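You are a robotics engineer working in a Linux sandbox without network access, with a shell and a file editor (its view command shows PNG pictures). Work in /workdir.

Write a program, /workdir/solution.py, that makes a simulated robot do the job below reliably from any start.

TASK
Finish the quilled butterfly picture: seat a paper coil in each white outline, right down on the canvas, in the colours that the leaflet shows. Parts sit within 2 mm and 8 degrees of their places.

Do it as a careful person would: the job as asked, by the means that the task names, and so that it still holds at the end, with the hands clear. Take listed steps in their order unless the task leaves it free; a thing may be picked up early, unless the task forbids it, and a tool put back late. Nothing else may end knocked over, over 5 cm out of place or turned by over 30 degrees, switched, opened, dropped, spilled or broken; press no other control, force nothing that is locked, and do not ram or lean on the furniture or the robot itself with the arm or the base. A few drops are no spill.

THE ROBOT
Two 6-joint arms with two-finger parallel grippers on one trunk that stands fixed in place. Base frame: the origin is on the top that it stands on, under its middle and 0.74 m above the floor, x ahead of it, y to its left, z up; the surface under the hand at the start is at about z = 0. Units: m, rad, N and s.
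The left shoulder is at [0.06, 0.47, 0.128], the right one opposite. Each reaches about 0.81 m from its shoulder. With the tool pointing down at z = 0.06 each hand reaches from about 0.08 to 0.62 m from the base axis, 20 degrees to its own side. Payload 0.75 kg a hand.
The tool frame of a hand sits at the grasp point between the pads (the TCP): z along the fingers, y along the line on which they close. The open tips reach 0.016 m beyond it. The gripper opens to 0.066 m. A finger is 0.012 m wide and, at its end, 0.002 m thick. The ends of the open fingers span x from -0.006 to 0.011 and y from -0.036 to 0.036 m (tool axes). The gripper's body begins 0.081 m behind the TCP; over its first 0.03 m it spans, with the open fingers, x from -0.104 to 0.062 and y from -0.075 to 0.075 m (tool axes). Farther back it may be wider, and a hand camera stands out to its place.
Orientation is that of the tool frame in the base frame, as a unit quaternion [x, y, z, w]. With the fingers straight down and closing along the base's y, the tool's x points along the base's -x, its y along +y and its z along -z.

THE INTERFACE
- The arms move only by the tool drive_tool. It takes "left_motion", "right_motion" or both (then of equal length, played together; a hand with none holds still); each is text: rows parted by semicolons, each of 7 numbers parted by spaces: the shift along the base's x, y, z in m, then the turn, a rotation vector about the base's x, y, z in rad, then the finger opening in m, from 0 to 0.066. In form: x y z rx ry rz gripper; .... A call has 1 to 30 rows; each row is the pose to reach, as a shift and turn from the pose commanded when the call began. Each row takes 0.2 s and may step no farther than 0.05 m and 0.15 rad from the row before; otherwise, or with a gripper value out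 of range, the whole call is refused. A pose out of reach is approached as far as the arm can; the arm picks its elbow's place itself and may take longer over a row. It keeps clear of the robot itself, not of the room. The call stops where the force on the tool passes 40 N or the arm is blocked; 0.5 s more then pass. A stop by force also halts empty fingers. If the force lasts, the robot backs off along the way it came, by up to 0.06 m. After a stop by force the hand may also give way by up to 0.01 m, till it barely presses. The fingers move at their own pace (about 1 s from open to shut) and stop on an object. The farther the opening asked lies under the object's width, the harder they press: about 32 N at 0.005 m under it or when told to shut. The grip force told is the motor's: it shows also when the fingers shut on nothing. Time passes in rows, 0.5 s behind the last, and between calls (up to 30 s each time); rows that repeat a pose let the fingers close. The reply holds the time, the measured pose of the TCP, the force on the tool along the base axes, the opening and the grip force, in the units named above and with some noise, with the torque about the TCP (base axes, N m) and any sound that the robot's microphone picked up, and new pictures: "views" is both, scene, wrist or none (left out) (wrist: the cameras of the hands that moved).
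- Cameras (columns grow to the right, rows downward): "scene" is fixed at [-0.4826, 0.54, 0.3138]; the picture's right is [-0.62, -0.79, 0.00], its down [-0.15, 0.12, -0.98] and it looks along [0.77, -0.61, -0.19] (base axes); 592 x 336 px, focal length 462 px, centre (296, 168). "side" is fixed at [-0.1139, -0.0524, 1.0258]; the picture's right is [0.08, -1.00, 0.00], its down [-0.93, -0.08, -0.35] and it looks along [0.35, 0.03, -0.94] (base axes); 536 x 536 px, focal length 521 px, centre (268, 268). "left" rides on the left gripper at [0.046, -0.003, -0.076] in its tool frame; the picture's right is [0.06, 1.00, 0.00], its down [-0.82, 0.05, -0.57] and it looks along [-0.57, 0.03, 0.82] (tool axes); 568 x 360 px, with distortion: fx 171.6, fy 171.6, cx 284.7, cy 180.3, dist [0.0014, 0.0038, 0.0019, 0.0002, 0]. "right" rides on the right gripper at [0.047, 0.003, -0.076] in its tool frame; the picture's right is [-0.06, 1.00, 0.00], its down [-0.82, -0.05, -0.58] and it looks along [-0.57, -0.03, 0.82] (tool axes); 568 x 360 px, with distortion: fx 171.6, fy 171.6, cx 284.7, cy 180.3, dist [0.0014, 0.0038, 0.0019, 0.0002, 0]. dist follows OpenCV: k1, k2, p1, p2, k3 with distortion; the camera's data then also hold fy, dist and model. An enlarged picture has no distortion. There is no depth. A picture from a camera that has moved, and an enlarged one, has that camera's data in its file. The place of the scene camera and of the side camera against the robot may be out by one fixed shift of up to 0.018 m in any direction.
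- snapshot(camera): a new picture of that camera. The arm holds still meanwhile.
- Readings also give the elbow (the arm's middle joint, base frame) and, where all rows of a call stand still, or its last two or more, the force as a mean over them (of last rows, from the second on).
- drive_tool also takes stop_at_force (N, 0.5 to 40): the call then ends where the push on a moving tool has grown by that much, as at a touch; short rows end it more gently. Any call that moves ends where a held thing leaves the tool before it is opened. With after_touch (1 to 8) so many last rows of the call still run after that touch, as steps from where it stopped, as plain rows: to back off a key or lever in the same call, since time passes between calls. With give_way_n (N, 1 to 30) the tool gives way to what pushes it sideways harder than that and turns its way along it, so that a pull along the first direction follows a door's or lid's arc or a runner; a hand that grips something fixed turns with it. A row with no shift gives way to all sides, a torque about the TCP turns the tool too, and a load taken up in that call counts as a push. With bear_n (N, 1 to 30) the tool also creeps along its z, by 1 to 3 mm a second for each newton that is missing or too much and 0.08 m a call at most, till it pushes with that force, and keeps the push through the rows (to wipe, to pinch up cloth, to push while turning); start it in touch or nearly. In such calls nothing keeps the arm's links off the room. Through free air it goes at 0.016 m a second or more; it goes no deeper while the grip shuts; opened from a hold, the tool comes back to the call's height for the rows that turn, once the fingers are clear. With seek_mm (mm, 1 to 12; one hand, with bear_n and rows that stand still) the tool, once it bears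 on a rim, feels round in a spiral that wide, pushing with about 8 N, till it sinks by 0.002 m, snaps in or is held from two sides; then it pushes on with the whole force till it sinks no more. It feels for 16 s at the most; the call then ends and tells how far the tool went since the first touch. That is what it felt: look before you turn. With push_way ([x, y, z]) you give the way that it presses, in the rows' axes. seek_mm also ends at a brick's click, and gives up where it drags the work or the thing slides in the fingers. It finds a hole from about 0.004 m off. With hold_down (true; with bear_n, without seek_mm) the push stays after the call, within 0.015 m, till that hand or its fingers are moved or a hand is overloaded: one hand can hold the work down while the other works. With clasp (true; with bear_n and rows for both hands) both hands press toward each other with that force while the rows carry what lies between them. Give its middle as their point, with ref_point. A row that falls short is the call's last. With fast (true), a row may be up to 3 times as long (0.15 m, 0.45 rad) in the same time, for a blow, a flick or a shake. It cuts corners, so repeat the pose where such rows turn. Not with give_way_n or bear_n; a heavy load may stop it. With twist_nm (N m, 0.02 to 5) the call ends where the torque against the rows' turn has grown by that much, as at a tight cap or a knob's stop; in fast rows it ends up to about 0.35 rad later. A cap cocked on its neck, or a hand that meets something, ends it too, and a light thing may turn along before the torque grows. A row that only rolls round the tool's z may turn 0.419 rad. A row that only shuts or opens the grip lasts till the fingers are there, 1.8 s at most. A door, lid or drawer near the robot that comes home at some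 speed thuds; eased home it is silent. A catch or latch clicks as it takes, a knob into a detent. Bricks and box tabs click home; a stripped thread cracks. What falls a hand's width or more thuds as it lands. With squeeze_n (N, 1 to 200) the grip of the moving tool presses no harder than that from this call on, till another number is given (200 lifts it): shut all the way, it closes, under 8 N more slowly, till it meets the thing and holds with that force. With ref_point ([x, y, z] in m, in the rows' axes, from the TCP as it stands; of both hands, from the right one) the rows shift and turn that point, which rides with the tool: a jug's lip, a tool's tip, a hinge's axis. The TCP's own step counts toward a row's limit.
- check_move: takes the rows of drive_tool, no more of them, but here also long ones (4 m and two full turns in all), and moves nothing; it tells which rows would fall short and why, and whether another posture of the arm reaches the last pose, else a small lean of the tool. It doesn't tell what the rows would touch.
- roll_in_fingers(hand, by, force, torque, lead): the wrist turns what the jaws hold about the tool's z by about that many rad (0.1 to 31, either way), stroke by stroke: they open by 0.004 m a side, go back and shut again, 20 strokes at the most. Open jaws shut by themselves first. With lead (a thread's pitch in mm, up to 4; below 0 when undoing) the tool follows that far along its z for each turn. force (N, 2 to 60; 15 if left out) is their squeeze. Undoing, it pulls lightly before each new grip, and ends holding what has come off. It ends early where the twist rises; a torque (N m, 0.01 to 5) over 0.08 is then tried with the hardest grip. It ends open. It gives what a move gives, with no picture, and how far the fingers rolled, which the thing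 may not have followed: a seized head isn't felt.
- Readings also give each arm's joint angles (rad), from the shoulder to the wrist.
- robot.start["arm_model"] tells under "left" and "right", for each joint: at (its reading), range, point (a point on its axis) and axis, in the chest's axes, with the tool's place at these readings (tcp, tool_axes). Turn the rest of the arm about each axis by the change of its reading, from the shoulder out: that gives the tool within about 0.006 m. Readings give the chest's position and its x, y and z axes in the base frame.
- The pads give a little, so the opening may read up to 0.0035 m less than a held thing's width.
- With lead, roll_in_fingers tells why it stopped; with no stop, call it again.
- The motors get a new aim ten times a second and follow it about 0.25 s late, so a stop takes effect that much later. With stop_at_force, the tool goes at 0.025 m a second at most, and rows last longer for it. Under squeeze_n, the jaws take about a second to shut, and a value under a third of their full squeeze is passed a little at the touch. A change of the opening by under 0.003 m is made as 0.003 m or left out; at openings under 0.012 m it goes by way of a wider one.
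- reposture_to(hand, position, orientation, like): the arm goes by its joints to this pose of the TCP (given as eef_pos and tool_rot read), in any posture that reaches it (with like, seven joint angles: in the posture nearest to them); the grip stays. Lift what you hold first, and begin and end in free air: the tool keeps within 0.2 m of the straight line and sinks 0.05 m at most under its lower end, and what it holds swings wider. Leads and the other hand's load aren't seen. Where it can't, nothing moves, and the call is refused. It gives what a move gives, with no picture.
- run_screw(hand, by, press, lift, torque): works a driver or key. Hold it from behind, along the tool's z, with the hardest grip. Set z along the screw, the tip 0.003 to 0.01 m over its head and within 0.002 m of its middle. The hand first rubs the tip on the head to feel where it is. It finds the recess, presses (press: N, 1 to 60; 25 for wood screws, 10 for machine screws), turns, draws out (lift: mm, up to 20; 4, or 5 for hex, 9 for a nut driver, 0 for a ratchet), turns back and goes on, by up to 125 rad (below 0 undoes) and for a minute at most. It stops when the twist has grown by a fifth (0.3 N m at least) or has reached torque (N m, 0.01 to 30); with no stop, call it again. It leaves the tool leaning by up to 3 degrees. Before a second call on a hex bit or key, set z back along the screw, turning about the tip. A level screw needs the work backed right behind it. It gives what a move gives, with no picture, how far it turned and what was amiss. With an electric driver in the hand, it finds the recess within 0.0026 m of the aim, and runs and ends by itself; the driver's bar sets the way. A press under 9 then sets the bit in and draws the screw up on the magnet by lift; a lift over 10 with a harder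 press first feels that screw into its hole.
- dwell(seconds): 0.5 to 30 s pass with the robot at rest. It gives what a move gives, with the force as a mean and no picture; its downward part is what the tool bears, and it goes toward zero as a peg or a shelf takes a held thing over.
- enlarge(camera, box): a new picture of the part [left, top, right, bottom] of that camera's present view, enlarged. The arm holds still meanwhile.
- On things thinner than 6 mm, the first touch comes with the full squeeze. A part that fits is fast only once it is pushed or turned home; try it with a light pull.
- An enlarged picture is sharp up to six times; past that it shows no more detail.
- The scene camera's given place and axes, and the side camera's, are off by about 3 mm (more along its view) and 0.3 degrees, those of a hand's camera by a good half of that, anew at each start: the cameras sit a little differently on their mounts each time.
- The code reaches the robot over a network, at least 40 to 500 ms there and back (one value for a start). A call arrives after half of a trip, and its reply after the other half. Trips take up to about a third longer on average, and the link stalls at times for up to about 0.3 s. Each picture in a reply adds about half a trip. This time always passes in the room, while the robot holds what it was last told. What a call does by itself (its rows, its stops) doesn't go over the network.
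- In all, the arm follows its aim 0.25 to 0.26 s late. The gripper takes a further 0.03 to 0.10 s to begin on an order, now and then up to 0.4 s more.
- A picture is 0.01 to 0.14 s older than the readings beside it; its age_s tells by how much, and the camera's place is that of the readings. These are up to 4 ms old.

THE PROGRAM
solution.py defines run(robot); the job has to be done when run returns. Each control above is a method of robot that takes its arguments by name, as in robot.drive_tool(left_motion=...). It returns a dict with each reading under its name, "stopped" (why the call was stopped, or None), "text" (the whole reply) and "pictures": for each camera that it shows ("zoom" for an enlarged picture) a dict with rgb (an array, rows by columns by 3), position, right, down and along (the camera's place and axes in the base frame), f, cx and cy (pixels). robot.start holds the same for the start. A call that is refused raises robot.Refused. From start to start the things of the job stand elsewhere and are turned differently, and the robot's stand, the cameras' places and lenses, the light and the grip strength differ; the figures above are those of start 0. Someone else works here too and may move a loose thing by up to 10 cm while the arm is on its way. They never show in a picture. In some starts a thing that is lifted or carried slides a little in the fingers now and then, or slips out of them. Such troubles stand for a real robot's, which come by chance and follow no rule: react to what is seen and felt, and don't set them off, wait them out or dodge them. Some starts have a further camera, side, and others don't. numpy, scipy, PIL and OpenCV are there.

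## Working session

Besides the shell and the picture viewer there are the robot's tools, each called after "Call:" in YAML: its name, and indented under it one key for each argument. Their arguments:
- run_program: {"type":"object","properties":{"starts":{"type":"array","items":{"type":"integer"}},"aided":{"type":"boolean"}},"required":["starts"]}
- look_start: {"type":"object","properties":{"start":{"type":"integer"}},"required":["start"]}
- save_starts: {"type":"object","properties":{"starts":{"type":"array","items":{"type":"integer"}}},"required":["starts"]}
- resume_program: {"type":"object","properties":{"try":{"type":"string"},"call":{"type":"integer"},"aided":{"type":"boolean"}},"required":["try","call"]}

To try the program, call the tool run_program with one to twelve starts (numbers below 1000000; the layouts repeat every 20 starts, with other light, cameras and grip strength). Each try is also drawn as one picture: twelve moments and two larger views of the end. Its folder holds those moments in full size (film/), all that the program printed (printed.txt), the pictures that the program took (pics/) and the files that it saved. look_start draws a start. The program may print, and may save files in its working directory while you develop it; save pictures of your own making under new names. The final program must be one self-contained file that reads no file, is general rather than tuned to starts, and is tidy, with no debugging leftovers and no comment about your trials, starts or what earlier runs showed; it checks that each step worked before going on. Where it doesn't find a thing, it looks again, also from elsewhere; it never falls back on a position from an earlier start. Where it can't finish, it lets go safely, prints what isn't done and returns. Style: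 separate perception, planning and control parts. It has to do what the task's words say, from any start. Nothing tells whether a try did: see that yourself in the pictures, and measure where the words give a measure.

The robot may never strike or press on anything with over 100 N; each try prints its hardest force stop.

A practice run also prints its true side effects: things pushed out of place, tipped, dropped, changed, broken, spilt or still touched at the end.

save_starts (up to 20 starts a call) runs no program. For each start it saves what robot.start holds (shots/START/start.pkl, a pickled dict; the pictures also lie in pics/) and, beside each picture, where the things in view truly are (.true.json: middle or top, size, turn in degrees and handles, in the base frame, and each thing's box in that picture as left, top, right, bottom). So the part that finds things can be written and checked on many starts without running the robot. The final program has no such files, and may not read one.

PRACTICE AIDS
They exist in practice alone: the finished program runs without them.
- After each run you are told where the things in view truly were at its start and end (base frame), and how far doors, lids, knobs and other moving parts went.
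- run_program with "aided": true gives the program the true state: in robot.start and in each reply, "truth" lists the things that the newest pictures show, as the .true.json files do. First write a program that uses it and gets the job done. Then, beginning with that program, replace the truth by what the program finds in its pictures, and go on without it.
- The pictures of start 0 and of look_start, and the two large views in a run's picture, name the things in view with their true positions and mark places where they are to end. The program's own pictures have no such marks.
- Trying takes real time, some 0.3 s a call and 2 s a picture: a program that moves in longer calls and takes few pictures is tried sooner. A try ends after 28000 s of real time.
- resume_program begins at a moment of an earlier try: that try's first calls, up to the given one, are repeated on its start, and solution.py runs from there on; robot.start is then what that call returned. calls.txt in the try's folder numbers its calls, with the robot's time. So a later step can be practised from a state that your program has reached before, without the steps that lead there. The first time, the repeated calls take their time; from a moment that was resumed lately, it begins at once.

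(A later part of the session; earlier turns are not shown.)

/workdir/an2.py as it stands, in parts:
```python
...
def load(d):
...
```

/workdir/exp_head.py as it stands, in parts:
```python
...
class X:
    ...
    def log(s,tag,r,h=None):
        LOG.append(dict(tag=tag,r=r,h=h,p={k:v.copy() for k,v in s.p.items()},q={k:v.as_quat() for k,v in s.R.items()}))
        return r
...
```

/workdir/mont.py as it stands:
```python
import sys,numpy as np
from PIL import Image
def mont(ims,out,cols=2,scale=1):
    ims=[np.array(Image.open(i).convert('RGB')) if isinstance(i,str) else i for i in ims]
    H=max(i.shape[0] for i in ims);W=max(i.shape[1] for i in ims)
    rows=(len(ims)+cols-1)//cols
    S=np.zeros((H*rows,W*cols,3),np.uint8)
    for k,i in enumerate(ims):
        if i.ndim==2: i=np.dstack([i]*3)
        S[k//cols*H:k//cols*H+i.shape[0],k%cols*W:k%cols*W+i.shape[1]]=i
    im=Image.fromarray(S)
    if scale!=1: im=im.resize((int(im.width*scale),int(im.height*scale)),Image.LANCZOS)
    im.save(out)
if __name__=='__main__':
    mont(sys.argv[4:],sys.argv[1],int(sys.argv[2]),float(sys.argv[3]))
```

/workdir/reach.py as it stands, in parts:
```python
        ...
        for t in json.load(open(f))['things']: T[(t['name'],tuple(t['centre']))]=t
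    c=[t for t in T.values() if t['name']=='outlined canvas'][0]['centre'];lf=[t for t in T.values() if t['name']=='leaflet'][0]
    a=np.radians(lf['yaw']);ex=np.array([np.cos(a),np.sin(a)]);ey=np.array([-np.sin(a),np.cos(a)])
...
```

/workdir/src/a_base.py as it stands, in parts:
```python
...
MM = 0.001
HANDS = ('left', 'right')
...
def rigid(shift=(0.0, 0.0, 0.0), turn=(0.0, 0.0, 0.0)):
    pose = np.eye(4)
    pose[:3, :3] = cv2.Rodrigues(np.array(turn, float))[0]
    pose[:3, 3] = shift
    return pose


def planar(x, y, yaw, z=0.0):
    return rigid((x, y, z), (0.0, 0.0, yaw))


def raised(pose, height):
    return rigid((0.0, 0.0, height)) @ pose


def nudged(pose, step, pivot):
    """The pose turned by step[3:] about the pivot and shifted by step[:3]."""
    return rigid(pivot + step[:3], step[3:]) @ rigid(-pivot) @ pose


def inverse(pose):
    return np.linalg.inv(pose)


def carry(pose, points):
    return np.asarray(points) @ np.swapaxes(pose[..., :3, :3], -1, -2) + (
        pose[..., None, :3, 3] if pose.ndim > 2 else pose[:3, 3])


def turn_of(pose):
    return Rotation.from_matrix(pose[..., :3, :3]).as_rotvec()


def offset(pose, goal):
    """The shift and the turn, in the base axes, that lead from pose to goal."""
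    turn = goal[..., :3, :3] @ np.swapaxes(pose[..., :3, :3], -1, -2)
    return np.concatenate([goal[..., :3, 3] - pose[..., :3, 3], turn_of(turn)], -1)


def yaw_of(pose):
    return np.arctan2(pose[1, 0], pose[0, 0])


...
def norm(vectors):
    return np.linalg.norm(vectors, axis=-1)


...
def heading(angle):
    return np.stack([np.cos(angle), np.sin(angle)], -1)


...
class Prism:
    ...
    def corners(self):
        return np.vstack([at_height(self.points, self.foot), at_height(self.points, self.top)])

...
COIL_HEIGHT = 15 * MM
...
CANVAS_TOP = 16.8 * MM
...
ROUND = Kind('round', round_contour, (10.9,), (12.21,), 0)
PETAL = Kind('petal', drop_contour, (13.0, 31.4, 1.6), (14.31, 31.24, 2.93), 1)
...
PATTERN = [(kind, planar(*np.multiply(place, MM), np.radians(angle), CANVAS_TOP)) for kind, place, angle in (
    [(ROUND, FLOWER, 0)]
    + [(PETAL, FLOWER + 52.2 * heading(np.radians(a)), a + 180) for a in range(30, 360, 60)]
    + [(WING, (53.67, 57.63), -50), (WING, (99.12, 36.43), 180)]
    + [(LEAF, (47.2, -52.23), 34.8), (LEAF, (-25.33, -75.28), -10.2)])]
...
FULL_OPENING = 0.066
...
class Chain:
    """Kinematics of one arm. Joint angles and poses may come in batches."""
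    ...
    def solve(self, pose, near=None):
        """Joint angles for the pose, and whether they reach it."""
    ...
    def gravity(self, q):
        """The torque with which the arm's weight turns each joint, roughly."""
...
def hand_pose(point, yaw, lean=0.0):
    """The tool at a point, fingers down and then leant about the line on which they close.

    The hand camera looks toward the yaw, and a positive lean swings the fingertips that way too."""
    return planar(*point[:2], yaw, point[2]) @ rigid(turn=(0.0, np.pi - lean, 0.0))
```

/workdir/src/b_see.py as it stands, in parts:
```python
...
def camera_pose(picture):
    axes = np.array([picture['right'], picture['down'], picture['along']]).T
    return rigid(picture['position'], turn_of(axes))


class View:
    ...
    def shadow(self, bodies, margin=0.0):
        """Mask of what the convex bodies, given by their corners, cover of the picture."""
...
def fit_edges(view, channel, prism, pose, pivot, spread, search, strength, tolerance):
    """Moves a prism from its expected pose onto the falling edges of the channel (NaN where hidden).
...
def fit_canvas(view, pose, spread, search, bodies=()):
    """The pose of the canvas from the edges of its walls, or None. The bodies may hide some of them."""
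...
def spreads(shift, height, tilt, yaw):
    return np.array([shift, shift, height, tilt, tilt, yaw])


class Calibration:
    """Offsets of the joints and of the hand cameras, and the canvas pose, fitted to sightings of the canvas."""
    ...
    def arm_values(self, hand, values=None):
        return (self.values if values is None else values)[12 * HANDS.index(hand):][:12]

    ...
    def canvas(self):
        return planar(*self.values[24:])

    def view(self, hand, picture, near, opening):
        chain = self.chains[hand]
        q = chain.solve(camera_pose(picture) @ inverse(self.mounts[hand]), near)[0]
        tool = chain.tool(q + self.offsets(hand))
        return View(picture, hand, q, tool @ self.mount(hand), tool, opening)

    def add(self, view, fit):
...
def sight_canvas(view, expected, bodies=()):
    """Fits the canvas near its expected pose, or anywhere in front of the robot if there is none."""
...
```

```bash
cd /workdir; OMP_NUM_THREADS=1 python3 t_cal.py runs/004_start10 runs/004_start19 | cut -c1-80 | paste - - 
```

```text
5 left fail	7 left fail
9 left fail	11 left fail
13 left fail	15 left fail
17 left fail	19 left fail
21 left 328 0.87 [318.59  73.34  -2.09] [  -0.32    0.39 -153.8 ]	23 left 323 0.88 [ 0.37  0.16 -0.25] [ 0.06 -0.06  0.01]
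25 left fail	27 left 322 0.94 [-0.76  1.82 -0.14] [-0.32  0.06 -0.02]
29 left 334 0.93 [-0.39 -1.27  0.01] [-0.24 -0.03  0.  ]	31 left 444 0.81 [-0.11  0.28  0.  ] [-0.05  0.03 -0.03]
33 left 364 0.86 [ 0.66  0.34 -0.15] [ 0.09 -0.06 -0.04]	35 left 301 1.0 [ 0.32 -0.08 -0.04] [ 0.23 -0.16  0.02]
37 left fail	39 left 313 0.93 [-0.14 -0.03 -0.02] [ 0.02 -0.13  0.  ]
41 left 336 0.97 [-0.05  0.17 -0.1 ] [-0.03 -0.14  0.02]	43 left 473 0.75 [-0.62 -0.33 -0.62] [-0.07 -0.17 -0.06]
45 left 302 0.92 [ 0.05  0.   -0.18] [ 0.04 -0.19  0.04]	47 left 374 0.81 [-0.09 -0.27 -0.34] [ 0.1  -0.09  0.04]
49 left 343 0.95 [-0.45 -0.57  0.11] [ 0.16 -0.07 -0.04]	53 right 404 0.89 [ 4.92  0.51 -5.75] [-0.44 -1.07 -1.02]
55 right 317 1.0 [0.02 0.16 0.43] [ 0.07 -0.26 -0.01]	57 right 139 1.0 [ 0.28 -0.03  0.34] [ 0.    0.07 -0.03]
59 right fail	61 right 91 0.76 [ 0.66 -0.46 -0.1 ] [-0.   -0.24 -0.08]
63 right fail	65 right fail
67 right 127 0.74 [0.32 0.01 0.07] [ 0.06 -0.02 -0.06]	69 right 138 0.75 [ 0.29  0.12 -0.09] [ 0.04 -0.11 -0.05]
71 right 156 0.78 [ 0.37 -0.14  0.17] [0.03 0.02 0.05]	73 right fail
75 right 131 0.76 [-0.45 -1.6   0.32] [0.19 0.3  0.09]	77 right fail
79 right 375 0.74 [ 0.33  0.07 -0.16] [ 0.15 -0.07  0.02]	81 right 238 0.89 [ 0.39 -0.25  0.19] [-0.18 -0.01  0.02]
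83 right 266 0.7 [0.14 0.35 0.06] [-0.22 -0.19  0.01]	85 right 564 0.66 [0.54 0.19 0.27] [-0.13 -0.03  0.03]
87 right 170 0.81 [ 0.19 -0.11  0.27] [-0.14 -0.28  0.01]	89 right 163 0.83 [-0.38 -0.09 -0.06] [ 0.17 -0.25 -0.07]
91 right 443 0.72 [-0.1   0.13 -0.51] [ 0.1  -0.05 -0.01]	93 right fail
95 right fail	97 right 155 1.0 [-0.34  0.52 -0.33] [ 0.04 -0.13 -0.01]
[ 0.06 -0.27  0.11  0.09  0.09  3.77] [ 1.85 -0.52 -0.16] [ 0.12 -0.22 -0.01]	[-0.41 -0.22 -0.04  0.98  0.45 -0.94] [ 1.82  1.   -1.41] [-0.03 -0.14 -0.  ]
[ 252.91   61.74 -150.07   -0.72]	5 left 473 1.0 [277.43 -40.79  -2.68] [  2.28  -1.24 -92.21]
7 left 444 1.0 [ 0.09 -0.32 -0.16] [-0.1   0.18  0.  ]	9 left 334 1.0 [-0.53 -0.3  -0.06] [ 0.05  0.16 -0.  ]
11 left 268 1.0 [-0.   -0.63  0.22] [-0.06  0.23 -0.03]	13 left 268 1.0 [0.15 0.05 0.24] [-0.02  0.05 -0.01]
15 left 266 1.0 [-0.05  0.16  0.08] [ 0.01  0.16 -0.01]	17 left 253 1.0 [ 0.08  0.07 -0.11] [0.07 0.09 0.01]
19 left 280 1.0 [ 0.13 -0.01 -0.14] [-0.01  0.06 -0.02]	21 left 294 1.0 [-0.06 -0.04 -0.03] [-0.01 -0.   -0.01]
23 left 288 1.0 [0.07 0.07 0.03] [-0.03  0.02 -0.  ]	25 left 234 1.0 [0.3  0.41 0.16] [0.   0.1  0.08]
27 left 308 1.0 [-0.2  -0.57  0.08] [-0.25  0.   -0.02]	29 left 329 1.0 [-0.12 -0.12 -0.07] [-0.15  0.   -0.01]
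31 left 453 1.0 [ 0.06  0.   -0.08] [ 0.11 -0.05  0.04]	33 left 364 1.0 [0.14 0.12 0.11] [0.03 0.02 0.  ]
35 left 344 1.0 [-0.22  0.02  0.2 ] [ 0.21 -0.09  0.02]	37 left 475 1.0 [ 0.3  -0.14 -0.02] [-0.15 -0.    0.04]
39 left 281 1.0 [-0.02  0.02  0.3 ] [ 0.12 -0.08  0.  ]	41 left 304 1.0 [0.06 0.01 0.16] [ 0.02 -0.1  -0.02]
43 left 463 1.0 [ 0.03 -0.31 -0.02] [ 0.04 -0.01  0.04]	45 left 270 1.0 [ 0.01 -0.34  0.11] [-0.03 -0.09  0.02]
47 left 329 1.0 [ 0.32 -0.24 -0.05] [0.11 0.08 0.03]	49 left 323 1.0 [-0.27 -0.27 -0.16] [ 0.16 -0.26 -0.  ]
53 right 454 1.0 [ 6.09 10.54  0.31] [ 1.11  0.7  -0.21]	55 right 434 1.0 [ 0.46 -0.43 -0.01] [ 0.04  0.16 -0.14]
57 right 264 1.0 [ 0.55 -0.66  0.49] [ 0.11  0.14 -0.14]	59 right 159 0.99 [ 0.34 -0.07 -0.08] [ 0.08 -0.11 -0.08]
61 right 164 0.99 [ 0.53 -0.14  0.14] [ 0.15 -0.11 -0.05]	63 right 163 1.0 [0.37 0.14 0.1 ] [ 0.08 -0.07 -0.05]
65 right 157 1.0 [0.32 0.4  0.15] [ 0.06 -0.13 -0.04]	67 right 178 1.0 [0.21 0.14 0.03] [ 0.03  0.01 -0.03]
69 right 188 1.0 [-0.2   0.02  0.07] [ 0.05 -0.15 -0.02]	71 right 209 1.0 [ 0.15 -0.11 -0.11] [ 0.06 -0.14 -0.03]
73 right 221 1.0 [ 0.74  0.03 -0.68] [-0.01  0.06  0.07]	75 right 255 1.0 [-0.98 -1.36  0.35] [-0.01 -0.08 -0.05]
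77 right 190 0.99 [-0.38  0.14 -0.15] [-0.07 -0.15 -0.02]	79 right 421 1.0 [ 0.05 -0.22 -0.26] [-0.03  0.01  0.02]
81 right 324 1.0 [ 0.09 -0.31 -0.35] [-0.05 -0.04  0.04]	83 right 309 1.0 [ 0.15 -0.07 -0.1 ] [ 0.08 -0.05  0.01]
85 right 512 1.0 [ 0.04  0.37 -0.56] [0.06 0.08 0.08]	87 right 199 1.0 [ 0.39 -0.22 -0.17] [-0.07 -0.05 -0.03]
89 right 263 1.0 [-0.04 -0.02  0.16] [-0.04 -0.1  -0.04]	91 right 528 1.0 [-0.84  0.15 -0.07] [-0.07 -0.06 -0.  ]
93 right 153 1.0 [-0.22  0.07  0.34] [ 0.07 -0.23 -0.05]	95 right 192 1.0 [-0.58  1.03  0.43] [ 0.02  0.06 -0.05]
97 right 203 1.0 [-0.92  0.78  0.16] [-0.07 -0.16  0.05]	[-0.85 -0.25  0.32  2.24  0.26  2.13] [-0.49 -0.68 -0.61] [ 0.03 -0.13 -0.01]
[ 0.43 -0.18 -0.09 -1.57  0.77 -0.79] [2.06 0.8  0.59] [ 0.11  0.13 -0.  ]	[228.85 -30.87 -89.8   -0.14]
```

```bash
cd /workdir; cat > t_coil.py <<'EOF'
import pickle,sys,time
exec(open('src/a_base.py').read()+open('src/b_see.py').read())
np.set_printoptions(precision=3,suppress=True,linewidth=200)
from mont import mont
L=pickle.load(open('runs/009_start0/log.pkl','rb'))
def chroma(rgb): return (rgb+3)/(rgb+3).sum(-1,keepdims=True)
ims=[]
for e in L:
    if e['tag'].startswith('coil'):
        rgb=e['r']['pictures']['zoom']['rgb'].astype(np.float32);c=chroma(cv2.GaussianBlur(rgb,(0,0),.8))
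        ref={'coil0':(.52,.41,.07),'coil1':(.5,.2,.3),'coil2':(.33,.16,.51),'coil7':(.25,.56,.19),'coil9':(.6,.3,.1)}[e['tag']]
        d=norm(c-ref);m=d<.08;ref=np.median(c[m],0);d=norm(c-ref)
        print(e['tag'],ref,np.median(c.reshape(-1,3),0),np.median(rgb[m],0))
        ims+=[rgb.astype(np.uint8),np.clip(255-d*800,0,255).astype(np.uint8)]
mont([ims[i] for i in(0,1,8,9,14,15,18,19,28,29)],'v/a.png',4,.8)
EOF
python3 t_coil.py
```

```text
coil0 [0.524 0.389 0.087] [0.427 0.337 0.238] [90. 61.  0.]
coil0 [0.517 0.386 0.098] [0.432 0.336 0.234] [115.  83.  11.]
coil0 [0.526 0.389 0.085] [0.429 0.337 0.237] [85. 58.  2.]
coil1 [0.458 0.218 0.324] [0.424 0.336 0.244] [126.  57.  87.]
coil1 [0.478 0.216 0.314] [0.425 0.334 0.241] [143.  62.  87.]
coil1 [0.457 0.218 0.324] [0.425 0.336 0.244] [127.  58.  88.]
coil2 [0.319 0.202 0.477] [0.418 0.338 0.247] [100.  63. 150.]
coil2 [0.32  0.198 0.478] [0.425 0.337 0.239] [ 97.  60. 146.]
coil2 [0.321 0.192 0.485] [0.416 0.338 0.247] [ 74.  41. 116.]
coil7 [0.272 0.542 0.185] [0.415 0.344 0.238] [17. 43.  9.]
coil7 [0.267 0.54  0.193] [0.413 0.344 0.24 ] [23. 56. 13.]
coil7 [0.27  0.544 0.186] [0.415 0.344 0.239] [15. 40.  8.]
coil9 [0.575 0.293 0.132] [0.412 0.342 0.247] [97. 44. 17.]
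coil9 [0.576 0.296 0.128] [0.403 0.343 0.254] [122.  59.  21.]
coil9 [0.576 0.296 0.128] [0.411 0.342 0.248] [114.  54.  18.]
```

View /workdir/v/a.png

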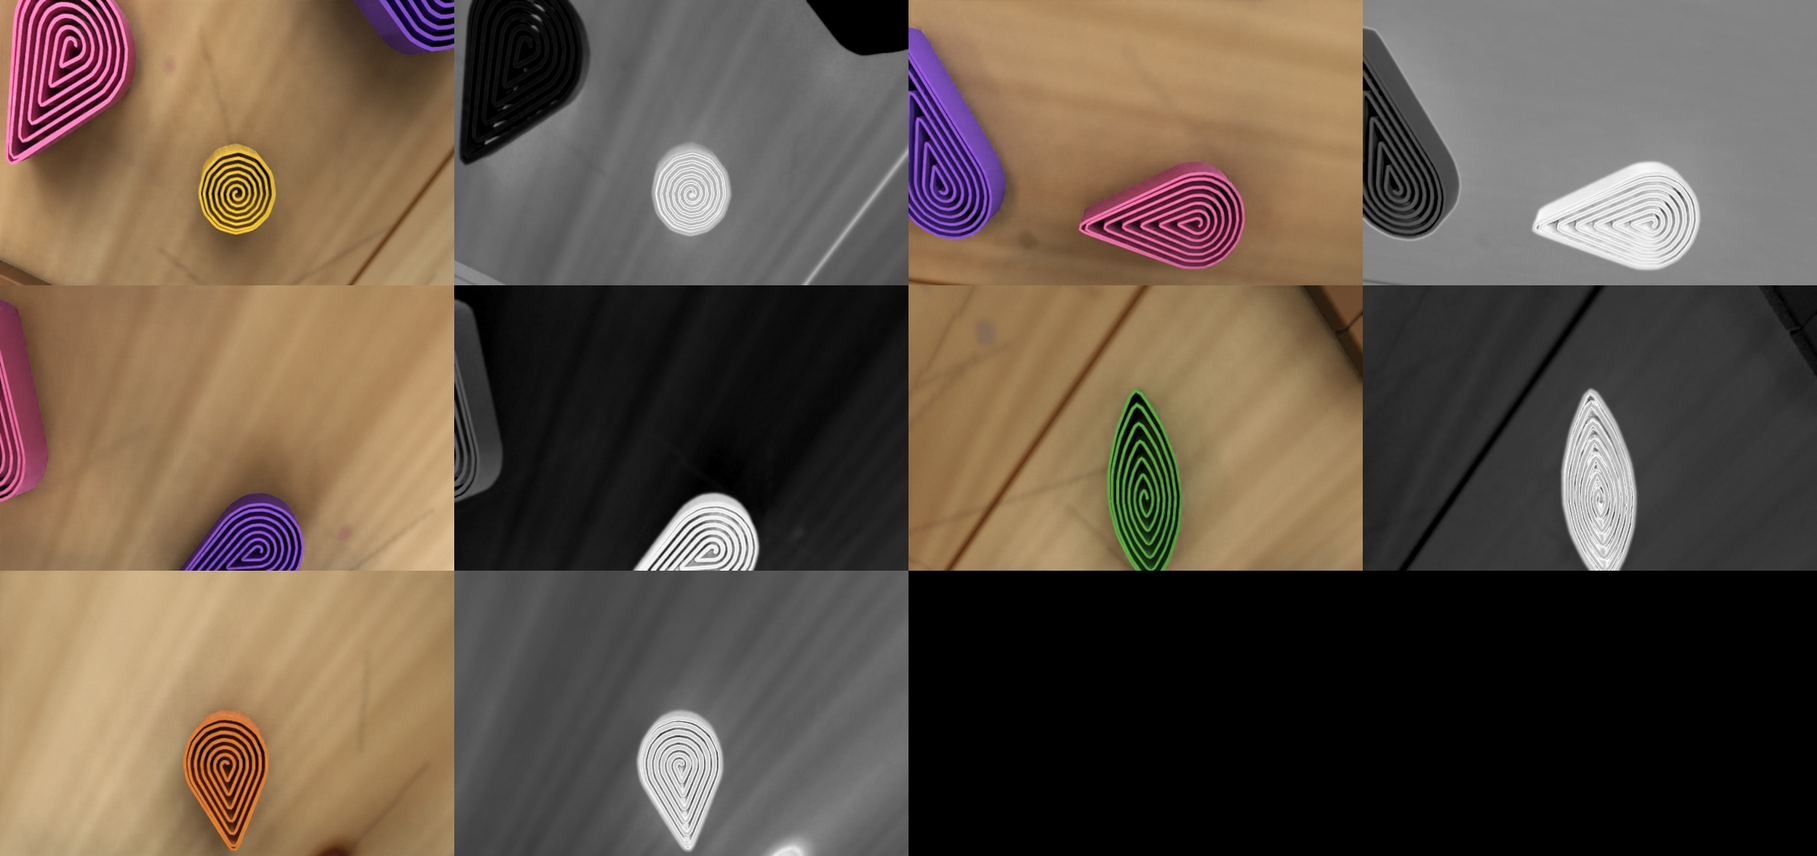

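```bash
cd /workdir; cat > src/c_coil.py <<'EOF'


# ======================================================================================================
# Perception: coils
# ======================================================================================================

# Shares of red, green and blue in each colour of paper.
PAPERS = {'yellow': (0.52, 0.39, 0.09), 'orange': (0.575, 0.295, 0.13), 'pink': (0.46, 0.22, 0.32),
          'purple': (0.32, 0.20, 0.48), 'green': (0.27, 0.54, 0.19)}


def chroma(rgb, blur=0.8):
    smooth = cv2.GaussianBlur(rgb, (0, 0), blur) + 3
    return smooth / smooth.sum(-1, keepdims=True)


def fit_coil(view, kind, colour, pose, spread, search, bodies=()):
    """The pose of a coil from its silhouette, starting from the expected pose."""
    shares = chroma(view.rgb)
    hidden = view.fingers | view.shadow(bodies)
    inside = shares[view.shadow([carry(pose, kind.body.corners())]) & ~hidden]
    inside = inside[norm(inside - PAPERS[colour]) < 0.09]
    if len(inside) < 20:
        return None
    channel = np.where(hidden, np.nan, -norm(shares - np.median(inside, 0)))
    return fit_edges(view, channel, kind.body, pose, carry(pose, (0.0, 0.0, COIL_HEIGHT / 2)), spread, search,
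                     0.012, 0.5 * MM)
EOF
cat > src/e_arm.py <<'EOF'


# ======================================================================================================
# Control: one arm
# ======================================================================================================

def pose_read(reply, hand):
    return rigid(reply[hand + '_eef_pos'], Rotation.from_quat(reply[hand + '_tool_rot']).as_rotvec())


class Arm:
    """Moves one arm by joint angles as its motors read them. The aim is what the motors are told."""
    SAG = np.array([0.0, 3.3, 2.2, 0.0, 0.0, 0.0]) * 1e-3
    PLAY = np.array([2.0, 8.0, 4.0, 2.5, 4.0, 3.0]) * 1e-3
    PLAY_PER_LOAD = np.array([0.0, 1.5, 1.2, 0.0, 0.0, 0.0]) * 1e-3

    def __init__(self, robot, hand, calibration):
        self.robot, self.hand, self.calibration = robot, hand, calibration
        self.chain = calibration.chains[hand]
        self.opening = FULL_OPENING
        self.read(robot.start)
        self.aim = self.q

    def read(self, reply):
        angles = np.array(reply[self.hand + '_joint angles'])[self.chain.used]
        self.q = self.chain.solve(pose_read(reply, self.hand), angles)[0]
        self.gap = reply[self.hand + '_finger_gap']
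        self.reply = reply
        return reply

    @property
    def offsets(self):
        return self.calibration.offsets(self.hand)

    @property
    def tool(self):
        return self.chain.tool(self.q + self.offsets)

    def angles_for(self, pose, near=None):
        return self.chain.solve(pose, (self.q if near is None else near) + self.offsets)[0] - self.offsets

    def lag(self, q, way):
        """How far the aim has to lie beyond q for joints that move that way."""
        load = self.chain.gravity(q)
        return -self.SAG * load + way * (self.PLAY + self.PLAY_PER_LOAD * np.abs(load))

    def reposture(self, aim):
        """Goes to an aim by the joints; unlike rows, this does not build on the aim before."""
        pose = self.chain.tool(aim)
        like = np.zeros(self.chain.count)
        like[self.chain.used] = aim
        self.read(self.robot.reposture_to(hand=self.hand, position=pose[:3, 3].tolist(), like=like.tolist(),
                                          orientation=Rotation.from_matrix(pose[:3, :3]).as_quat().tolist()))
        self.aim = aim

    def play(self, aims, opening=None, **options):
        """Runs through the aims, one row each."""
        self.opening = self.opening if opening is None else opening
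        aims = np.array(aims)
        while len(aims):
            rows = offset(self.chain.tool(self.aim), self.chain.tool(aims[:30]))
            rows = rows[:max(1, np.argmax(np.r_[norm(rows[:, 3:]) > 2.0, True]))]
            text = ';'.join(' '.join('%.6f' % value for value in (*row, self.opening)) for row in rows)
            self.read(self.robot.drive_tool(**{self.hand + '_motion': text}, views='none', **options))
            self.aim, aims = aims[len(rows) - 1], aims[len(rows):]
            if self.reply['stopped']:
                return False
        return True

    def rows_to(self, aims, step=0.04):
        """The way through the aims, cut into rows that are short enough."""
        rows, last = [], self.aim
        for aim in aims:
            way = offset(self.chain.tool(np.linspace(last, aim, 9)[:-1]), self.chain.tool(np.linspace(last, aim, 9)[1:]))
            count = int(8 * max(norm(way[:, :3]).max() / step, norm(way[:, 3:]).max() / 0.12)) + 1
            rows += list(np.linspace(last, aim, count + 1)[1:])
            last = aim
        return rows

    def follow(self, postures, step=0.04, opening=None, **options):
        """Runs through the postures, with sag and play allowed for."""
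        postures = np.array(postures)
        ways = np.clip(np.diff(np.vstack([self.q, postures]), axis=0) / 0.004, -1, 1)
        return self.play(self.rows_to(postures + self.lag(postures, ways), step), opening, **options)

    def look(self, box=None):
        if box is None:
            picture = self.robot.snapshot(camera=self.hand)['pictures'][self.hand]
        else:
            picture = self.robot.enlarge(camera=self.hand, box=list(box))['pictures']['zoom']
        return self.calibration.view(self.hand, picture, self.q, self.gap)
EOF
cat > src/dev.py <<'EOF'


# ---- development wrapper ----
import pickle as _pickle, traceback as _tb
np.set_printoptions(precision=2, suppress=True, linewidth=200)
_LOG = []
def note(tag, **kw): _LOG.append(dict(tag=tag, **kw))
class _Logged:
    def __init__(s, robot): s._r = robot; s.start = robot.start; s.Refused = robot.Refused; _LOG.append(dict(tag='start', r=robot.start))
    def __getattr__(s, name):
        f = getattr(s._r, name)
        def call(**kw):
            r = f(**kw); _LOG.append(dict(tag=name, kw=kw, r=r)); return r
        return call
_run = run
def run(robot):
    try: _run(_Logged(robot))
    finally: _pickle.dump(_LOG, open('log.pkl', 'wb'))
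EOF
cat > src/x1.py <<'EOF'

WIDE=(134,0,434,190)
def setup(robot,hands=HANDS):
    st=robot.start
    cal=Calibration({h:Chain(st,h) for h in HANDS},{h:inverse(pose_read(st,h))@camera_pose(st['pictures'][h]) for h in HANDS})
    arms={h:Arm(robot,h,cal) for h in HANDS}
    T={t['name']:t for t in st['truth']};c=np.array(T['outlined canvas']['centre'])
    def park(h):
        a=arms[h];q=a.chain.solve(hand_pose(np.array([.24,.33*(1 if h=='left' else -1),.2]),0))[0];return q
    for h in HANDS: arms[h].reposture(park(h))
    guess=planar(c[0],c[1],-np.pi/2)
    for h in hands:
        a=arms[h];sg=1 if h=='left' else -1
        for z,yaw,lean in((.2,0,0),(.12,-.9,0),(.10,-2.0,0),(.1,-1.4,.45),(.1,-.3,.4),(.09,.6,0)):
            yaw*=sg
            p=np.r_[c[:2]+[-.01,.03*sg]-heading(yaw)*((z+.06)*np.tan(lean+.15)-.046),z]
            q,ok=a.chain.solve(hand_pose(p,yaw,lean))
            if not ok: print('unreach',p);continue
            a.follow([q-a.offsets]);note('move',h=h,aim=a.aim,q=a.q)
            v=a.look(WIDE);f=sight_canvas(v,cal.canvas if any(cal.sightings.values()) else guess)
            if f is None or f.share<.9: print('no canvas',f and f.share);continue
            err=offset(cal.canvas@inverse(f.pose)@rigid(f.pivot),rigid(f.pivot));cal.add(v,f)
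            print(h,f.visible,round(f.share,2),err[:3]*1e3,np.degrees(err[3:]))
        x=cal.arm_values(h);print(np.degrees(x[:6]),x[6:9]*1e3,np.degrees(x[9:]),cal.values[24:]*[1e3,1e3,57.3,1e3])
        a.follow([park(h)])
    note('cal',values=cal.values.copy(),mounts=cal.mounts)
    return cal,arms,park
def line(a,goal,n=3):
    d=offset(a.tool,goal);t=a.tool;qs=[];q=a.q
    for k in range(1,n+1):
        q=a.angles_for(nudged(t,d*k/n,t[:3,3]),q);qs.append(q)
    return qs
def show(T): return np.r_[T[:3,3]*1e3,np.degrees(turn_of(T))]
def ilc(a,goal,n=5,rise=.012,tol=.0002):
    q1=a.angles_for(goal);q0=a.angles_for(raised(goal,rise),q1)
    way=np.sign(q1-q0);small=np.abs(q1-q0)<.004
    way=np.where(small,1,way);q0=np.where(small,q1-.004,q0)
    corr=np.zeros(6)
    for i in range(n):
        top=q0+a.lag(q0,-way)+corr
        aims=[top,top]+[q0+(q1-q0)*k+a.lag(q1,way)+corr for k in(.33,.67,1)]
        a.play(a.rows_to(aims));e=offset(a.tool,goal)
        print('   ilc',e[:3]*1e3,np.degrees(e[3:]),'dq',(q1-a.q)*1e3,'lag',(a.aim-a.q)*1e3)
        if norm(e[:2])<tol and abs(e[2])<.0007: break
        corr+=(q1-a.q)*(1 if i==0 else .7)
CLOSE=(184,95,384,222)
def run(robot):
    cal,arms,park=setup(robot,('left',));a=arms['left'];T=robot.start['truth']
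    for i,kind,colour,slot,sq in((0,ROUND,'yellow',0,5),(1,PETAL,'pink',1,10),(2,PETAL,'purple',2,3)):
        t=T[i];yaw=np.radians(t['yaw']);pose=planar(*t['centre'][:2],yaw)@rigid((-.010 if kind is PETAL else 0,0,0))
        target=cal.canvas@PATTERN[slot][1]
        if kind is ROUND: pose=planar(*t['centre'][:2],-1.0);target=planar(*target[:2,3],-1.0,target[2,3])
        best=None
        for flip in(0,np.pi):
            g=hand_pose(np.array([0,0,.024]),flip)
            qs,ok=a.chain.solve(np.array([pose@g,target@g]));cost=np.abs(qs[:,5]).max()
            if best is None or cost<best[0]: best=(cost,g,qs)
        _,g,qs=best
        a.follow([a.angles_for(raised(pose@g,.09),qs[0])],opening=kind.width+.016)
        a.follow(line(a,raised(pose@g,.035)))
        v=a.look((164,40,404,192));f=fit_coil(v,kind,colour,pose,spreads(.01,.003,.005,.2 if kind is PETAL else .001),.005);pose=f.pose
        print('coil',i,show(pose),f.visible,f.share)
        pose=planar(*pose[:2,3],yaw_of(pose))
        ilc(a,pose@g,2,.02,.001)
        v=a.look(CLOSE);f=fit_coil(v,kind,colour,pose,spreads(.01,.003,.005,.2 if kind is PETAL else .001),.002);print('low',show(f.pose),f.visible,f.share)
        a.play([a.aim]*2,0.0,squeeze_n=sq);print('grip',a.gap,a.reply['left_grip_force'],a.reply['text'][:0])
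        a.play([a.aim]*5);print('grip',a.gap,a.reply['left_grip_force'])
        sp=spreads(.002,.002,.03,.1 if kind is PETAL else .001)
        v=a.look(CLOSE);f=fit_coil(v,kind,colour,f.pose,sp,.003);held=inverse(v.tool)@f.pose;print('shut',show(f.pose),f.visible,f.share,show(inverse(held)))
        a.follow(line(a,raised(a.tool,.04)))
        v=a.look(CLOSE);f=fit_coil(v,kind,colour,v.tool@held,sp,.002);held=inverse(v.tool)@f.pose;print('up',f.visible,f.share,show(inverse(held)),a.gap)
        a.follow([a.angles_for(raised(target@inverse(held),.05),qs[1])])
        a.follow(line(a,raised(target@inverse(held),.018)))
        for rep in range(2):
            v=a.look(CLOSE);f=fit_coil(v,kind,colour,v.tool@held,sp,.002);held=inverse(v.tool)@f.pose;print('hover',f.visible,f.share,show(inverse(held)),a.gap)
            v=a.look((114,10,454,225));c=fit_canvas(v,cal.canvas,spreads(.001,.001,.005,.005),.002,[carry(v.tool@held,kind.body.corners())])
            print('canvas',c.visible,c.share,offset(cal.canvas@inverse(c.pose)@rigid(c.pivot),rigid(c.pivot))*[1e3,1e3,1e3,57,57,57])
            target=c.pose@inverse(cal.canvas)@(cal.canvas@PATTERN[slot][1] if kind is PETAL else planar(*(cal.canvas@PATTERN[slot][1])[:2,3],-1.0,CANVAS_TOP))
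            if rep==0: ilc(a,raised(target@inverse(held),.0075),6)
        goal=target@inverse(held);print('left over',offset(a.tool,goal)*[1e3,1e3,1e3,57,57,57])
        for k in range(3):
            q=a.angles_for(raised(a.tool,-.003));a.play([a.aim+(q-a.q)]);print('  down',offset(a.tool,goal)*[1e3,1e3,1e3,57,57,57],a.reply['left_force'],(a.aim-a.q)*1e3)
        a.look(CLOSE)
        a.play([a.aim]*2,kind.width+.008);a.look(CLOSE)
        a.follow(line(a,raised(a.tool,.04)));a.look(WIDE)
    a.follow([park('left')])
EOF
cat src/a_base.py src/b_see.py src/c_coil.py src/e_arm.py src/x1.py src/dev.py > solution.py; python3 -c "import solution"
```

```text
(no output)
```

Call:
run_program:
  starts: [0]
  aided: true

```text
start 0: the program crashed; ended at 44 s after 29 calls; force stops 0; side effects: none; picture: runs/010_start0/film.png
truly, at the start (base frame, m): round coil middle [0.237, 0.167, 0.008], turned 118.0 degrees; petal coil middle [0.256, 0.286, 0.008], turned 100.0 degrees; petal coil middle [0.184, 0.288, 0.008], turned -119.0 degrees; petal coil middle [0.047, -0.233, 0.008], turned -14.0 degrees; petal coil middle [0.186, 0.165, 0.008], turned 78.0 degrees; petal coil middle [0.206, -0.303, 0.008], turned 108.0 degrees; petal coil middle [0.246, 0.226, 0.008], turned 13.0 degrees; leaf coil middle [0.321, -0.228, 0.008], turned 139.0 degrees; leaf coil middle [0.421, -0.365, 0.008], turned -98.0 degrees; wing coil middle [0.148, -0.245, 0.008], turned 134.0 degrees; wing coil middle [0.135, -0.35, 0.008], turned 63.0 degrees; leaflet middle [0.531, -0.031, 0.133], turned -86.0 degrees; outlined canvas middle [0.23, -0.03, 0.011], turned -90.0 degrees; dye tub middle [0.66, 0.27, 0.027], turned -105.0 degrees
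truly, at the end (base frame, m): round coil middle [0.239, 0.172, 0.008], turned 121.0 degrees; petal coil middle [0.256, 0.286, 0.008], turned 100.0 degrees; petal coil middle [0.184, 0.288, 0.008], turned -119.0 degrees; petal coil middle [0.047, -0.233, 0.008], turned -14.0 degrees; petal coil middle [0.186, 0.165, 0.008], turned 78.0 degrees; petal coil middle [0.206, -0.303, 0.008], turned 108.0 degrees; petal coil middle [0.246, 0.226, 0.008], turned 13.0 degrees; leaf coil middle [0.321, -0.228, 0.008], turned 139.0 degrees; leaf coil middle [0.421, -0.365, 0.008], turned -98.0 degrees; wing coil middle [0.148, -0.245, 0.008], turned 134.0 degrees; wing coil middle [0.135, -0.35, 0.008], turned 63.0 degrees; outlined canvas middle [0.23, -0.03, 0.011], turned -90.0 degrees; leaflet middle [0.531, -0.031, 0.133], turned -86.0 degrees; varnish tub middle [0.63, -0.49, 0.04], turned -90.0 degrees
left 588 1.0 [240.49 -18.32  -1.99] [ -2.07   3.13 -91.15]
left 507 1.0 [5.08 0.85 1.01] [0.25 2.72 0.71]
left 400 0.99 [-0.63 -0.27 -0.07] [-0.01 -0.11  0.07]
left 491 0.99 [ 0.44 -0.19  0.52] [-0.11 -0.42  0.33]
left 322 1.0 [ 0.8   0.61 -0.46] [ 0.01 -0.22  0.06]
left 428 1.0 [-0.47 -0.16  0.24] [-0.07 -0.4   0.11]
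[ 0.01  0.22 -0.57 -2.97 -1.12  1.59] [-1.11  0.27 -0.58] [ 0.18 -0.01 -0.01] [243.59 -23.66 -89.14   0.76]
coil 0 [240.44 160.94  -0.72  -0.    -0.01 -57.3 ] 48 0.1875
   ilc [-14.57 -26.52   1.75] [  1.41 -14.17  28.74] dq [ 169.14  -70.12   76.25 -179.94 -199.05  769.85] lag [ 171.14  -71.74   77.51 -177.44 -203.05  772.85]
   ilc [ 10.72  10.8  -12.03] [13.36 -2.    2.84] dq [  47.2    98.25 -115.6  -240.54  176.98  263.87] lag [ 218.34   26.51  -38.09 -417.98  -26.07 1036.72]
low [234.84 164.84  -0.37  -0.    -0.   -57.3 ] 41 0.04878048780487805
grip 0.0 21.9 
grip 0.0 21.7
shut [236.12 166.22  -0.34  -0.17   0.06 -57.3 ] 26 0.11538461538461539 [  7.55 -14.68  30.05   4.14 170.31 -13.21]
up 25 0.52 [  6.47 -14.66  30.4    4.03 170.62 -13.33] 0.0
Traceback (most recent call last):
  File "solution.py", line 777, in run
    try: _run(_Logged(robot))
         ~~~~^^^^^^^^^^^^^^^^
  File "solution.py", line 749, in run
    v=a.look(CLOSE);f=fit_coil(v,kind,colour,v.tool@held,sp,.002);held=inverse(v.tool)@f.pose;print('hover',f.visible,f.share,show(inverse(held)),a.gap)
                                                                                       ^^^^^^
AttributeError: 'NoneType' object has no attribute 'pose'
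```

```bash
cd /workdir; cat > lg.py <<'EOF'
import pickle,sys,numpy as np
np.set_printoptions(precision=3,suppress=True,linewidth=220)
L=pickle.load(open(sys.argv[1]+'/log.pkl','rb'));a,b=(int(sys.argv[2]),int(sys.argv[3])) if len(sys.argv)>2 else (0,10**6)
n=0
for e in L:
    if 'kw' not in e: continue
    n+=1
    if not a<=n<=b: continue
    kw=dict(e['kw']);r=e['r'];h=kw.get('hand') or kw.get('camera') or ('left' if 'left_motion' in kw else 'right')
    m=kw.pop(h+'_motion',None);kw.pop('views',None)
    if m: rows=m.split(';');kw['rows']=len(rows);kw['last']=np.array(rows[-1].split(),float)
    print(n,e['tag'],h,kw if e['tag']!='reposture_to' else '',r.get('time',''),r.get(h+'_eef_pos',''),r.get(h+'_finger_gap',''),r['stopped'] or '',[k for k in r if k not in L[0]['r'] and 'joints allow' not in k and 'times' not in k] or '')
EOF
python3 lg.py runs/010_start0
```

```text
1 reposture_to left  1.8 [0.2407, 0.329, 0.1962] 0.0659  
2 reposture_to right  3.8 [0.2412, -0.3286, 0.196] 0.0659  
3 drive_tool left {'rows': 10, 'last': array([-0.014, -0.332,  0.008, -0.017, -0.005,  0.001,  0.066])} 6.6 [0.2254, -0.0004, 0.1993] 0.0659  
4 enlarge left {'camera': 'left', 'box': [134, 0, 434, 190]}     
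5 drive_tool left {'rows': 8, 'last': array([ 0.005, -0.013, -0.087,  0.013,  0.001, -0.902,  0.066])} 9.5 [0.2301, -0.0142, 0.1176] 0.0659  
6 enlarge left {'camera': 'left', 'box': [134, 0, 434, 190]}     
7 drive_tool left {'rows': 10, 'last': array([-0.032, -0.004, -0.007, -0.045,  0.025, -1.106,  0.066])} 12.4 [0.1999, -0.0175, 0.1] 0.0659  
8 enlarge left {'camera': 'left', 'box': [134, 0, 434, 190]}     
9 drive_tool left {'rows': 7, 'last': array([ 0.003,  0.083, -0.002, -0.435,  0.059,  0.625,  0.066])} 14.8 [0.2018, 0.0645, 0.0976] 0.0659  
10 enlarge left {'camera': 'left', 'box': [134, 0, 434, 190]}     
11 drive_tool left {'rows': 11, 'last': array([-0.04 , -0.047, -0.01 ,  0.115,  0.048,  1.087,  0.066])} 17.2 [0.1755, 0.0445, 0.0932] 0.0659  ['left hand out of reach, approached as far as the arm can']
12 enlarge left {'camera': 'left', 'box': [134, 0, 434, 190]}     
13 drive_tool left {'rows': 9, 'last': array([ 0.067, -0.005, -0.005, -0.043,  0.42 ,  0.881,  0.066])} 20.0 [0.2415, 0.0378, 0.0878] 0.0659  
14 enlarge left {'camera': 'left', 'box': [134, 0, 434, 190]}     
15 drive_tool left {'rows': 11, 'last': array([ 0.009,  0.32 ,  0.107, -0.006, -0.068, -0.593,  0.066])} 23.1 [0.2561, 0.3524, 0.199] 0.0659  
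16 drive_tool left {'rows': 9, 'last': array([-0.011, -0.169, -0.087, -0.027,  0.037, -1.008,  0.038])} 25.6 [0.2393, 0.1909, 0.1117] 0.0381  
17 drive_tool left {'rows': 8, 'last': array([-0.002,  0.005, -0.059,  0.016,  0.005,  0.008,  0.038])} 27.9 [0.2404, 0.1916, 0.0561] 0.0381  
18 enlarge left {'camera': 'left', 'box': [164, 40, 404, 192]}     
19 drive_tool left {'rows': 5, 'last': array([ 0.003, -0.006, -0.035, -0.001,  0.001,  0.007,  0.038])} 29.9 [0.244, 0.186, 0.0239] 0.0378  
20 drive_tool left {'rows': 9, 'last': array([-0.024, -0.032,  0.01 , -0.15 , -0.151,  0.483,  0.038])} 32.3 [0.2202, 0.1512, 0.0357] 0.0378  
21 enlarge left {'camera': 'left', 'box': [184, 95, 384, 222]}     
22 drive_tool left {'squeeze_n': 5, 'rows': 2, 'last': array([0., 0., 0., 0., 0., 0., 0.])} 35.7 [0.2185, 0.1533, 0.0302] 0.0  ['left_mean force', 'right_mean force']
23 drive_tool left {'rows': 5, 'last': array([0., 0., 0., 0., 0., 0., 0.])} 37.4 [0.2184, 0.1536, 0.0299] 0.0  ['left_mean force', 'right_mean force']
24 enlarge left {'camera': 'left', 'box': [184, 95, 384, 222]}     
25 drive_tool left {'rows': 7, 'last': array([ 0.016,  0.018,  0.051, -0.103,  0.104, -0.55 ,  0.   ])} 39.7 [0.2311, 0.1752, 0.068] 0.0  
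26 enlarge left {'camera': 'left', 'box': [184, 95, 384, 222]}     
27 drive_tool left {'rows': 5, 'last': array([ 0.025, -0.145,  0.021,  0.03 ,  0.02 , -0.013,  0.   ])} 41.7 [0.2588, 0.0305, 0.0954] 0.0  
28 drive_tool left {'rows': 8, 'last': array([-0.   ,  0.002, -0.028, -0.007, -0.005,  0.006,  0.   ])} 43.9 [0.2597, 0.0305, 0.057] 0.0  
29 enlarge left {'camera': 'left', 'box': [184, 95, 384, 222]}     
```

```bash
cd /workdir; cat > t_col.py <<'EOF'
import pickle,sys,time,json
exec(open('src/a_base.py').read()+open('src/b_see.py').read()+open('src/c_coil.py').read())
np.set_printoptions(precision=3,suppress=True,linewidth=200)
from mont import mont
ims=[]
for s in range(20):
    st=pickle.load(open(f'shots/{s}/start.pkl','rb'))
    for h in HANDS:
        rgb=st['pictures'][h]['rgb'].astype(np.float32)[:130];c=chroma(rgb)
        wood=np.median(c[(norm(c-(.42,.34,.24))<.06)],0);bl=c[(c[...,2]>.38)&(c[...,1]>c[...,0])]
        o=[]
        for k,ref in PAPERS.items():
            m=(norm(c-ref)<.075)&(rgb.max(2)>50);m=cv2.erode(m.astype(np.uint8),np.ones((5,5)))>0
            if m.sum()>8:o.append(k[:3]+str(np.median(c[m],0)[[0,2]])+str(int(np.median(rgb[m].max(1)))))
        print(s,h[0],wood[[0,2]],int(np.median(rgb[...,0])),np.median(bl,0)[[0,2]] if len(bl)>500 else '-',*o)
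        ims.append(rgb.astype(np.uint8))
mont(ims,'v/a.png',3,1)
EOF
python3 t_col.py
```

```text
0 l [0.418 0.242] 174 [0.29  0.398] yel[0.489 0.127]159 pin[0.471 0.311]151 pur[0.317 0.483]117 gre[0.287 0.22 ]125
0 r [0.42  0.238] 123 [0.286 0.399] pin[0.468 0.317]115
1 l [0.425 0.227] 120 [0.286 0.394] yel[0.498 0.108]120 ora[0.544 0.149]153 pur[0.327 0.472]77 gre[0.28  0.223]152
1 r [0.439 0.219] 129 [0.299 0.382] yel[0.529 0.089]113 ora[0.589 0.134]123 pin[0.465 0.314]152 pur[0.351 0.443]75 gre[0.294 0.2  ]90
2 l [0.43  0.229] 177 [0.301 0.382] ora[0.577 0.131]178 pin[0.484 0.297]170 pur[0.335 0.465]100
2 r [0.428 0.228] 134 [0.292 0.39 ] ora[0.582 0.126]139 pin[0.477 0.305]138 pur[0.32 0.48]93 gre[0.295 0.203]102
3 l [0.429 0.23 ] 179 [0.3   0.383] ora[0.591 0.121]144 pin[0.496 0.293]128 pur[0.331 0.467]106
3 r [0.431 0.228] 182 [0.296 0.387] ora[0.576 0.133]156 pin[0.487 0.295]150 pur[0.321 0.478]139
4 l [0.42  0.235] 149 [0.29  0.391] pin[0.466 0.311]171 pur[0.318 0.478]145 gre[0.291 0.212]142
4 r [0.448 0.215] 182 - ora[0.594 0.121]183 pur[0.343 0.457]106 gre[0.312 0.191]102
5 l [0.439 0.222] 152 [0.303 0.382] yel[0.517 0.107]131 pur[0.343 0.458]84
5 r [0.455 0.208] 161 - pur[0.363 0.441]82 gre[0.323 0.181]88
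6 l [0.443 0.214] 163 - yel[0.528 0.096]177 ora[0.584 0.125]166 pin[0.506 0.272]180
6 r [0.435 0.225] 184 - yel[0.533 0.088]158 ora[0.583 0.129]143 pin[0.498 0.287]165 pur[0.346 0.449]142
7 l [0.425 0.231] 162 [0.293 0.39 ] pin[0.489 0.297]126 pur[0.329 0.469]97
7 r [0.426 0.232] 158 [0.296 0.387] ora[0.581 0.167]74 pin[0.468 0.316]152 pur[0.343 0.452]111 gre[0.292 0.211]96
8 l [0.416 0.244] 159 [0.285 0.403] yel[0.502 0.112]125 ora[0.566 0.138]165 pin[0.464 0.319]145 pur[0.323 0.457]111
8 r [0.421 0.243] 198 [0.296 0.392] yel[0.504 0.116]171 ora[0.579 0.128]160 pin[0.47  0.312]190 pur[0.323 0.481]119
9 l [0.429 0.225] 118 [0.288 0.392] ora[0.555 0.14 ]168 pin[0.478 0.299]99 pur[0.331 0.467]77 gre[0.288 0.215]126
9 r [0.449 0.213] 171 - ora[0.6  0.14]85 pin[0.483 0.297]185 pur[0.341 0.455]128 gre[0.31  0.197]136
10 l [0.446 0.211] 150 [0.296 0.385] yel[0.521 0.097]132 pur[0.347 0.454]95 gre[0.3   0.206]82
10 r [0.44  0.213] 133 - yel[0.521 0.092]139 ora[0.585 0.12 ]116 pin[0.477 0.305]123 pur[0.344 0.451]100 gre[0.299 0.195]110
11 l [0.416 0.242] 181 [0.291 0.395] pin[0.477 0.306]154 pur[0.321 0.477]122 gre[0.298 0.206]107
11 r [0.428 0.232] 152 [0.298 0.386] pin[0.5   0.285]126 pur[0.333 0.471]96 gre[0.301 0.201]77
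12 l [0.445 0.221] 168 - yel[0.523 0.101]177 pin[0.501 0.282]147 pur[0.348 0.455]107
12 r [0.451 0.214] 184 - yel[0.532 0.095]195 ora[0.595 0.119]206 pin[0.496 0.287]196
13 l [0.422 0.238] 179 [0.296 0.389] yel[0.504 0.114]161 ora[0.573 0.133]172 gre[0.297 0.207]97
13 r [0.423 0.235] 165 [0.297 0.385] yel[0.512 0.102]136 ora[0.582 0.124]146
14 l [0.43  0.228] 172 [0.296 0.388] yel[0.5   0.115]175 ora[0.566 0.139]128 pin[0.49  0.292]155 pur[0.33  0.465]118
14 r [0.436 0.228] 178 [0.301 0.386] yel[0.51  0.108]172 ora[0.579 0.131]157 pin[0.479 0.308]158 pur[0.339 0.461]121
15 l [0.429 0.234] 161 [0.298 0.389] yel[0.492 0.125]162 pin[0.481 0.307]121 pur[0.335 0.469]116
15 r [0.431 0.23 ] 174 [0.299 0.386] yel[0.509 0.108]181 ora[0.57  0.144]184 pin[0.467 0.317]152 pur[0.326 0.477]98
16 l [0.441 0.219] 171 - yel[0.515 0.104]161 ora[0.593 0.117]176 pin[0.491 0.284]135 pur[0.343 0.455]100 gre[0.304 0.198]99
16 r [0.43  0.228] 182 [0.296 0.387] yel[0.502 0.109]170 ora[0.581 0.146]164 pin[0.469 0.308]175 pur[0.331 0.467]126 gre[0.294 0.205]99
17 l [0.427 0.229] 155 [0.29  0.392] yel[0.496 0.117]141 pin[0.476 0.3  ]125 gre[0.3   0.209]106
17 r [0.419 0.238] 200 [0.288 0.394] yel[0.495 0.116]182 ora[0.579 0.148]98 pin[0.461 0.317]167 pur[0.32  0.478]151
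18 l [0.424 0.235] 184 [0.298 0.387] pin[0.478 0.303]162
18 r [0.438 0.223] 164 [0.301 0.382] yel[0.521 0.099]139 ora[0.575 0.131]167
19 l [0.42  0.231] 140 [0.286 0.392] pin[0.483 0.297]115 pur[0.324 0.473]88
19 r [0.419 0.232] 188 [0.29  0.388] ora[0.558 0.14 ]208 pin[0.457 0.32 ]186 pur[0.33  0.453]121 gre[0.281 0.214]129
```

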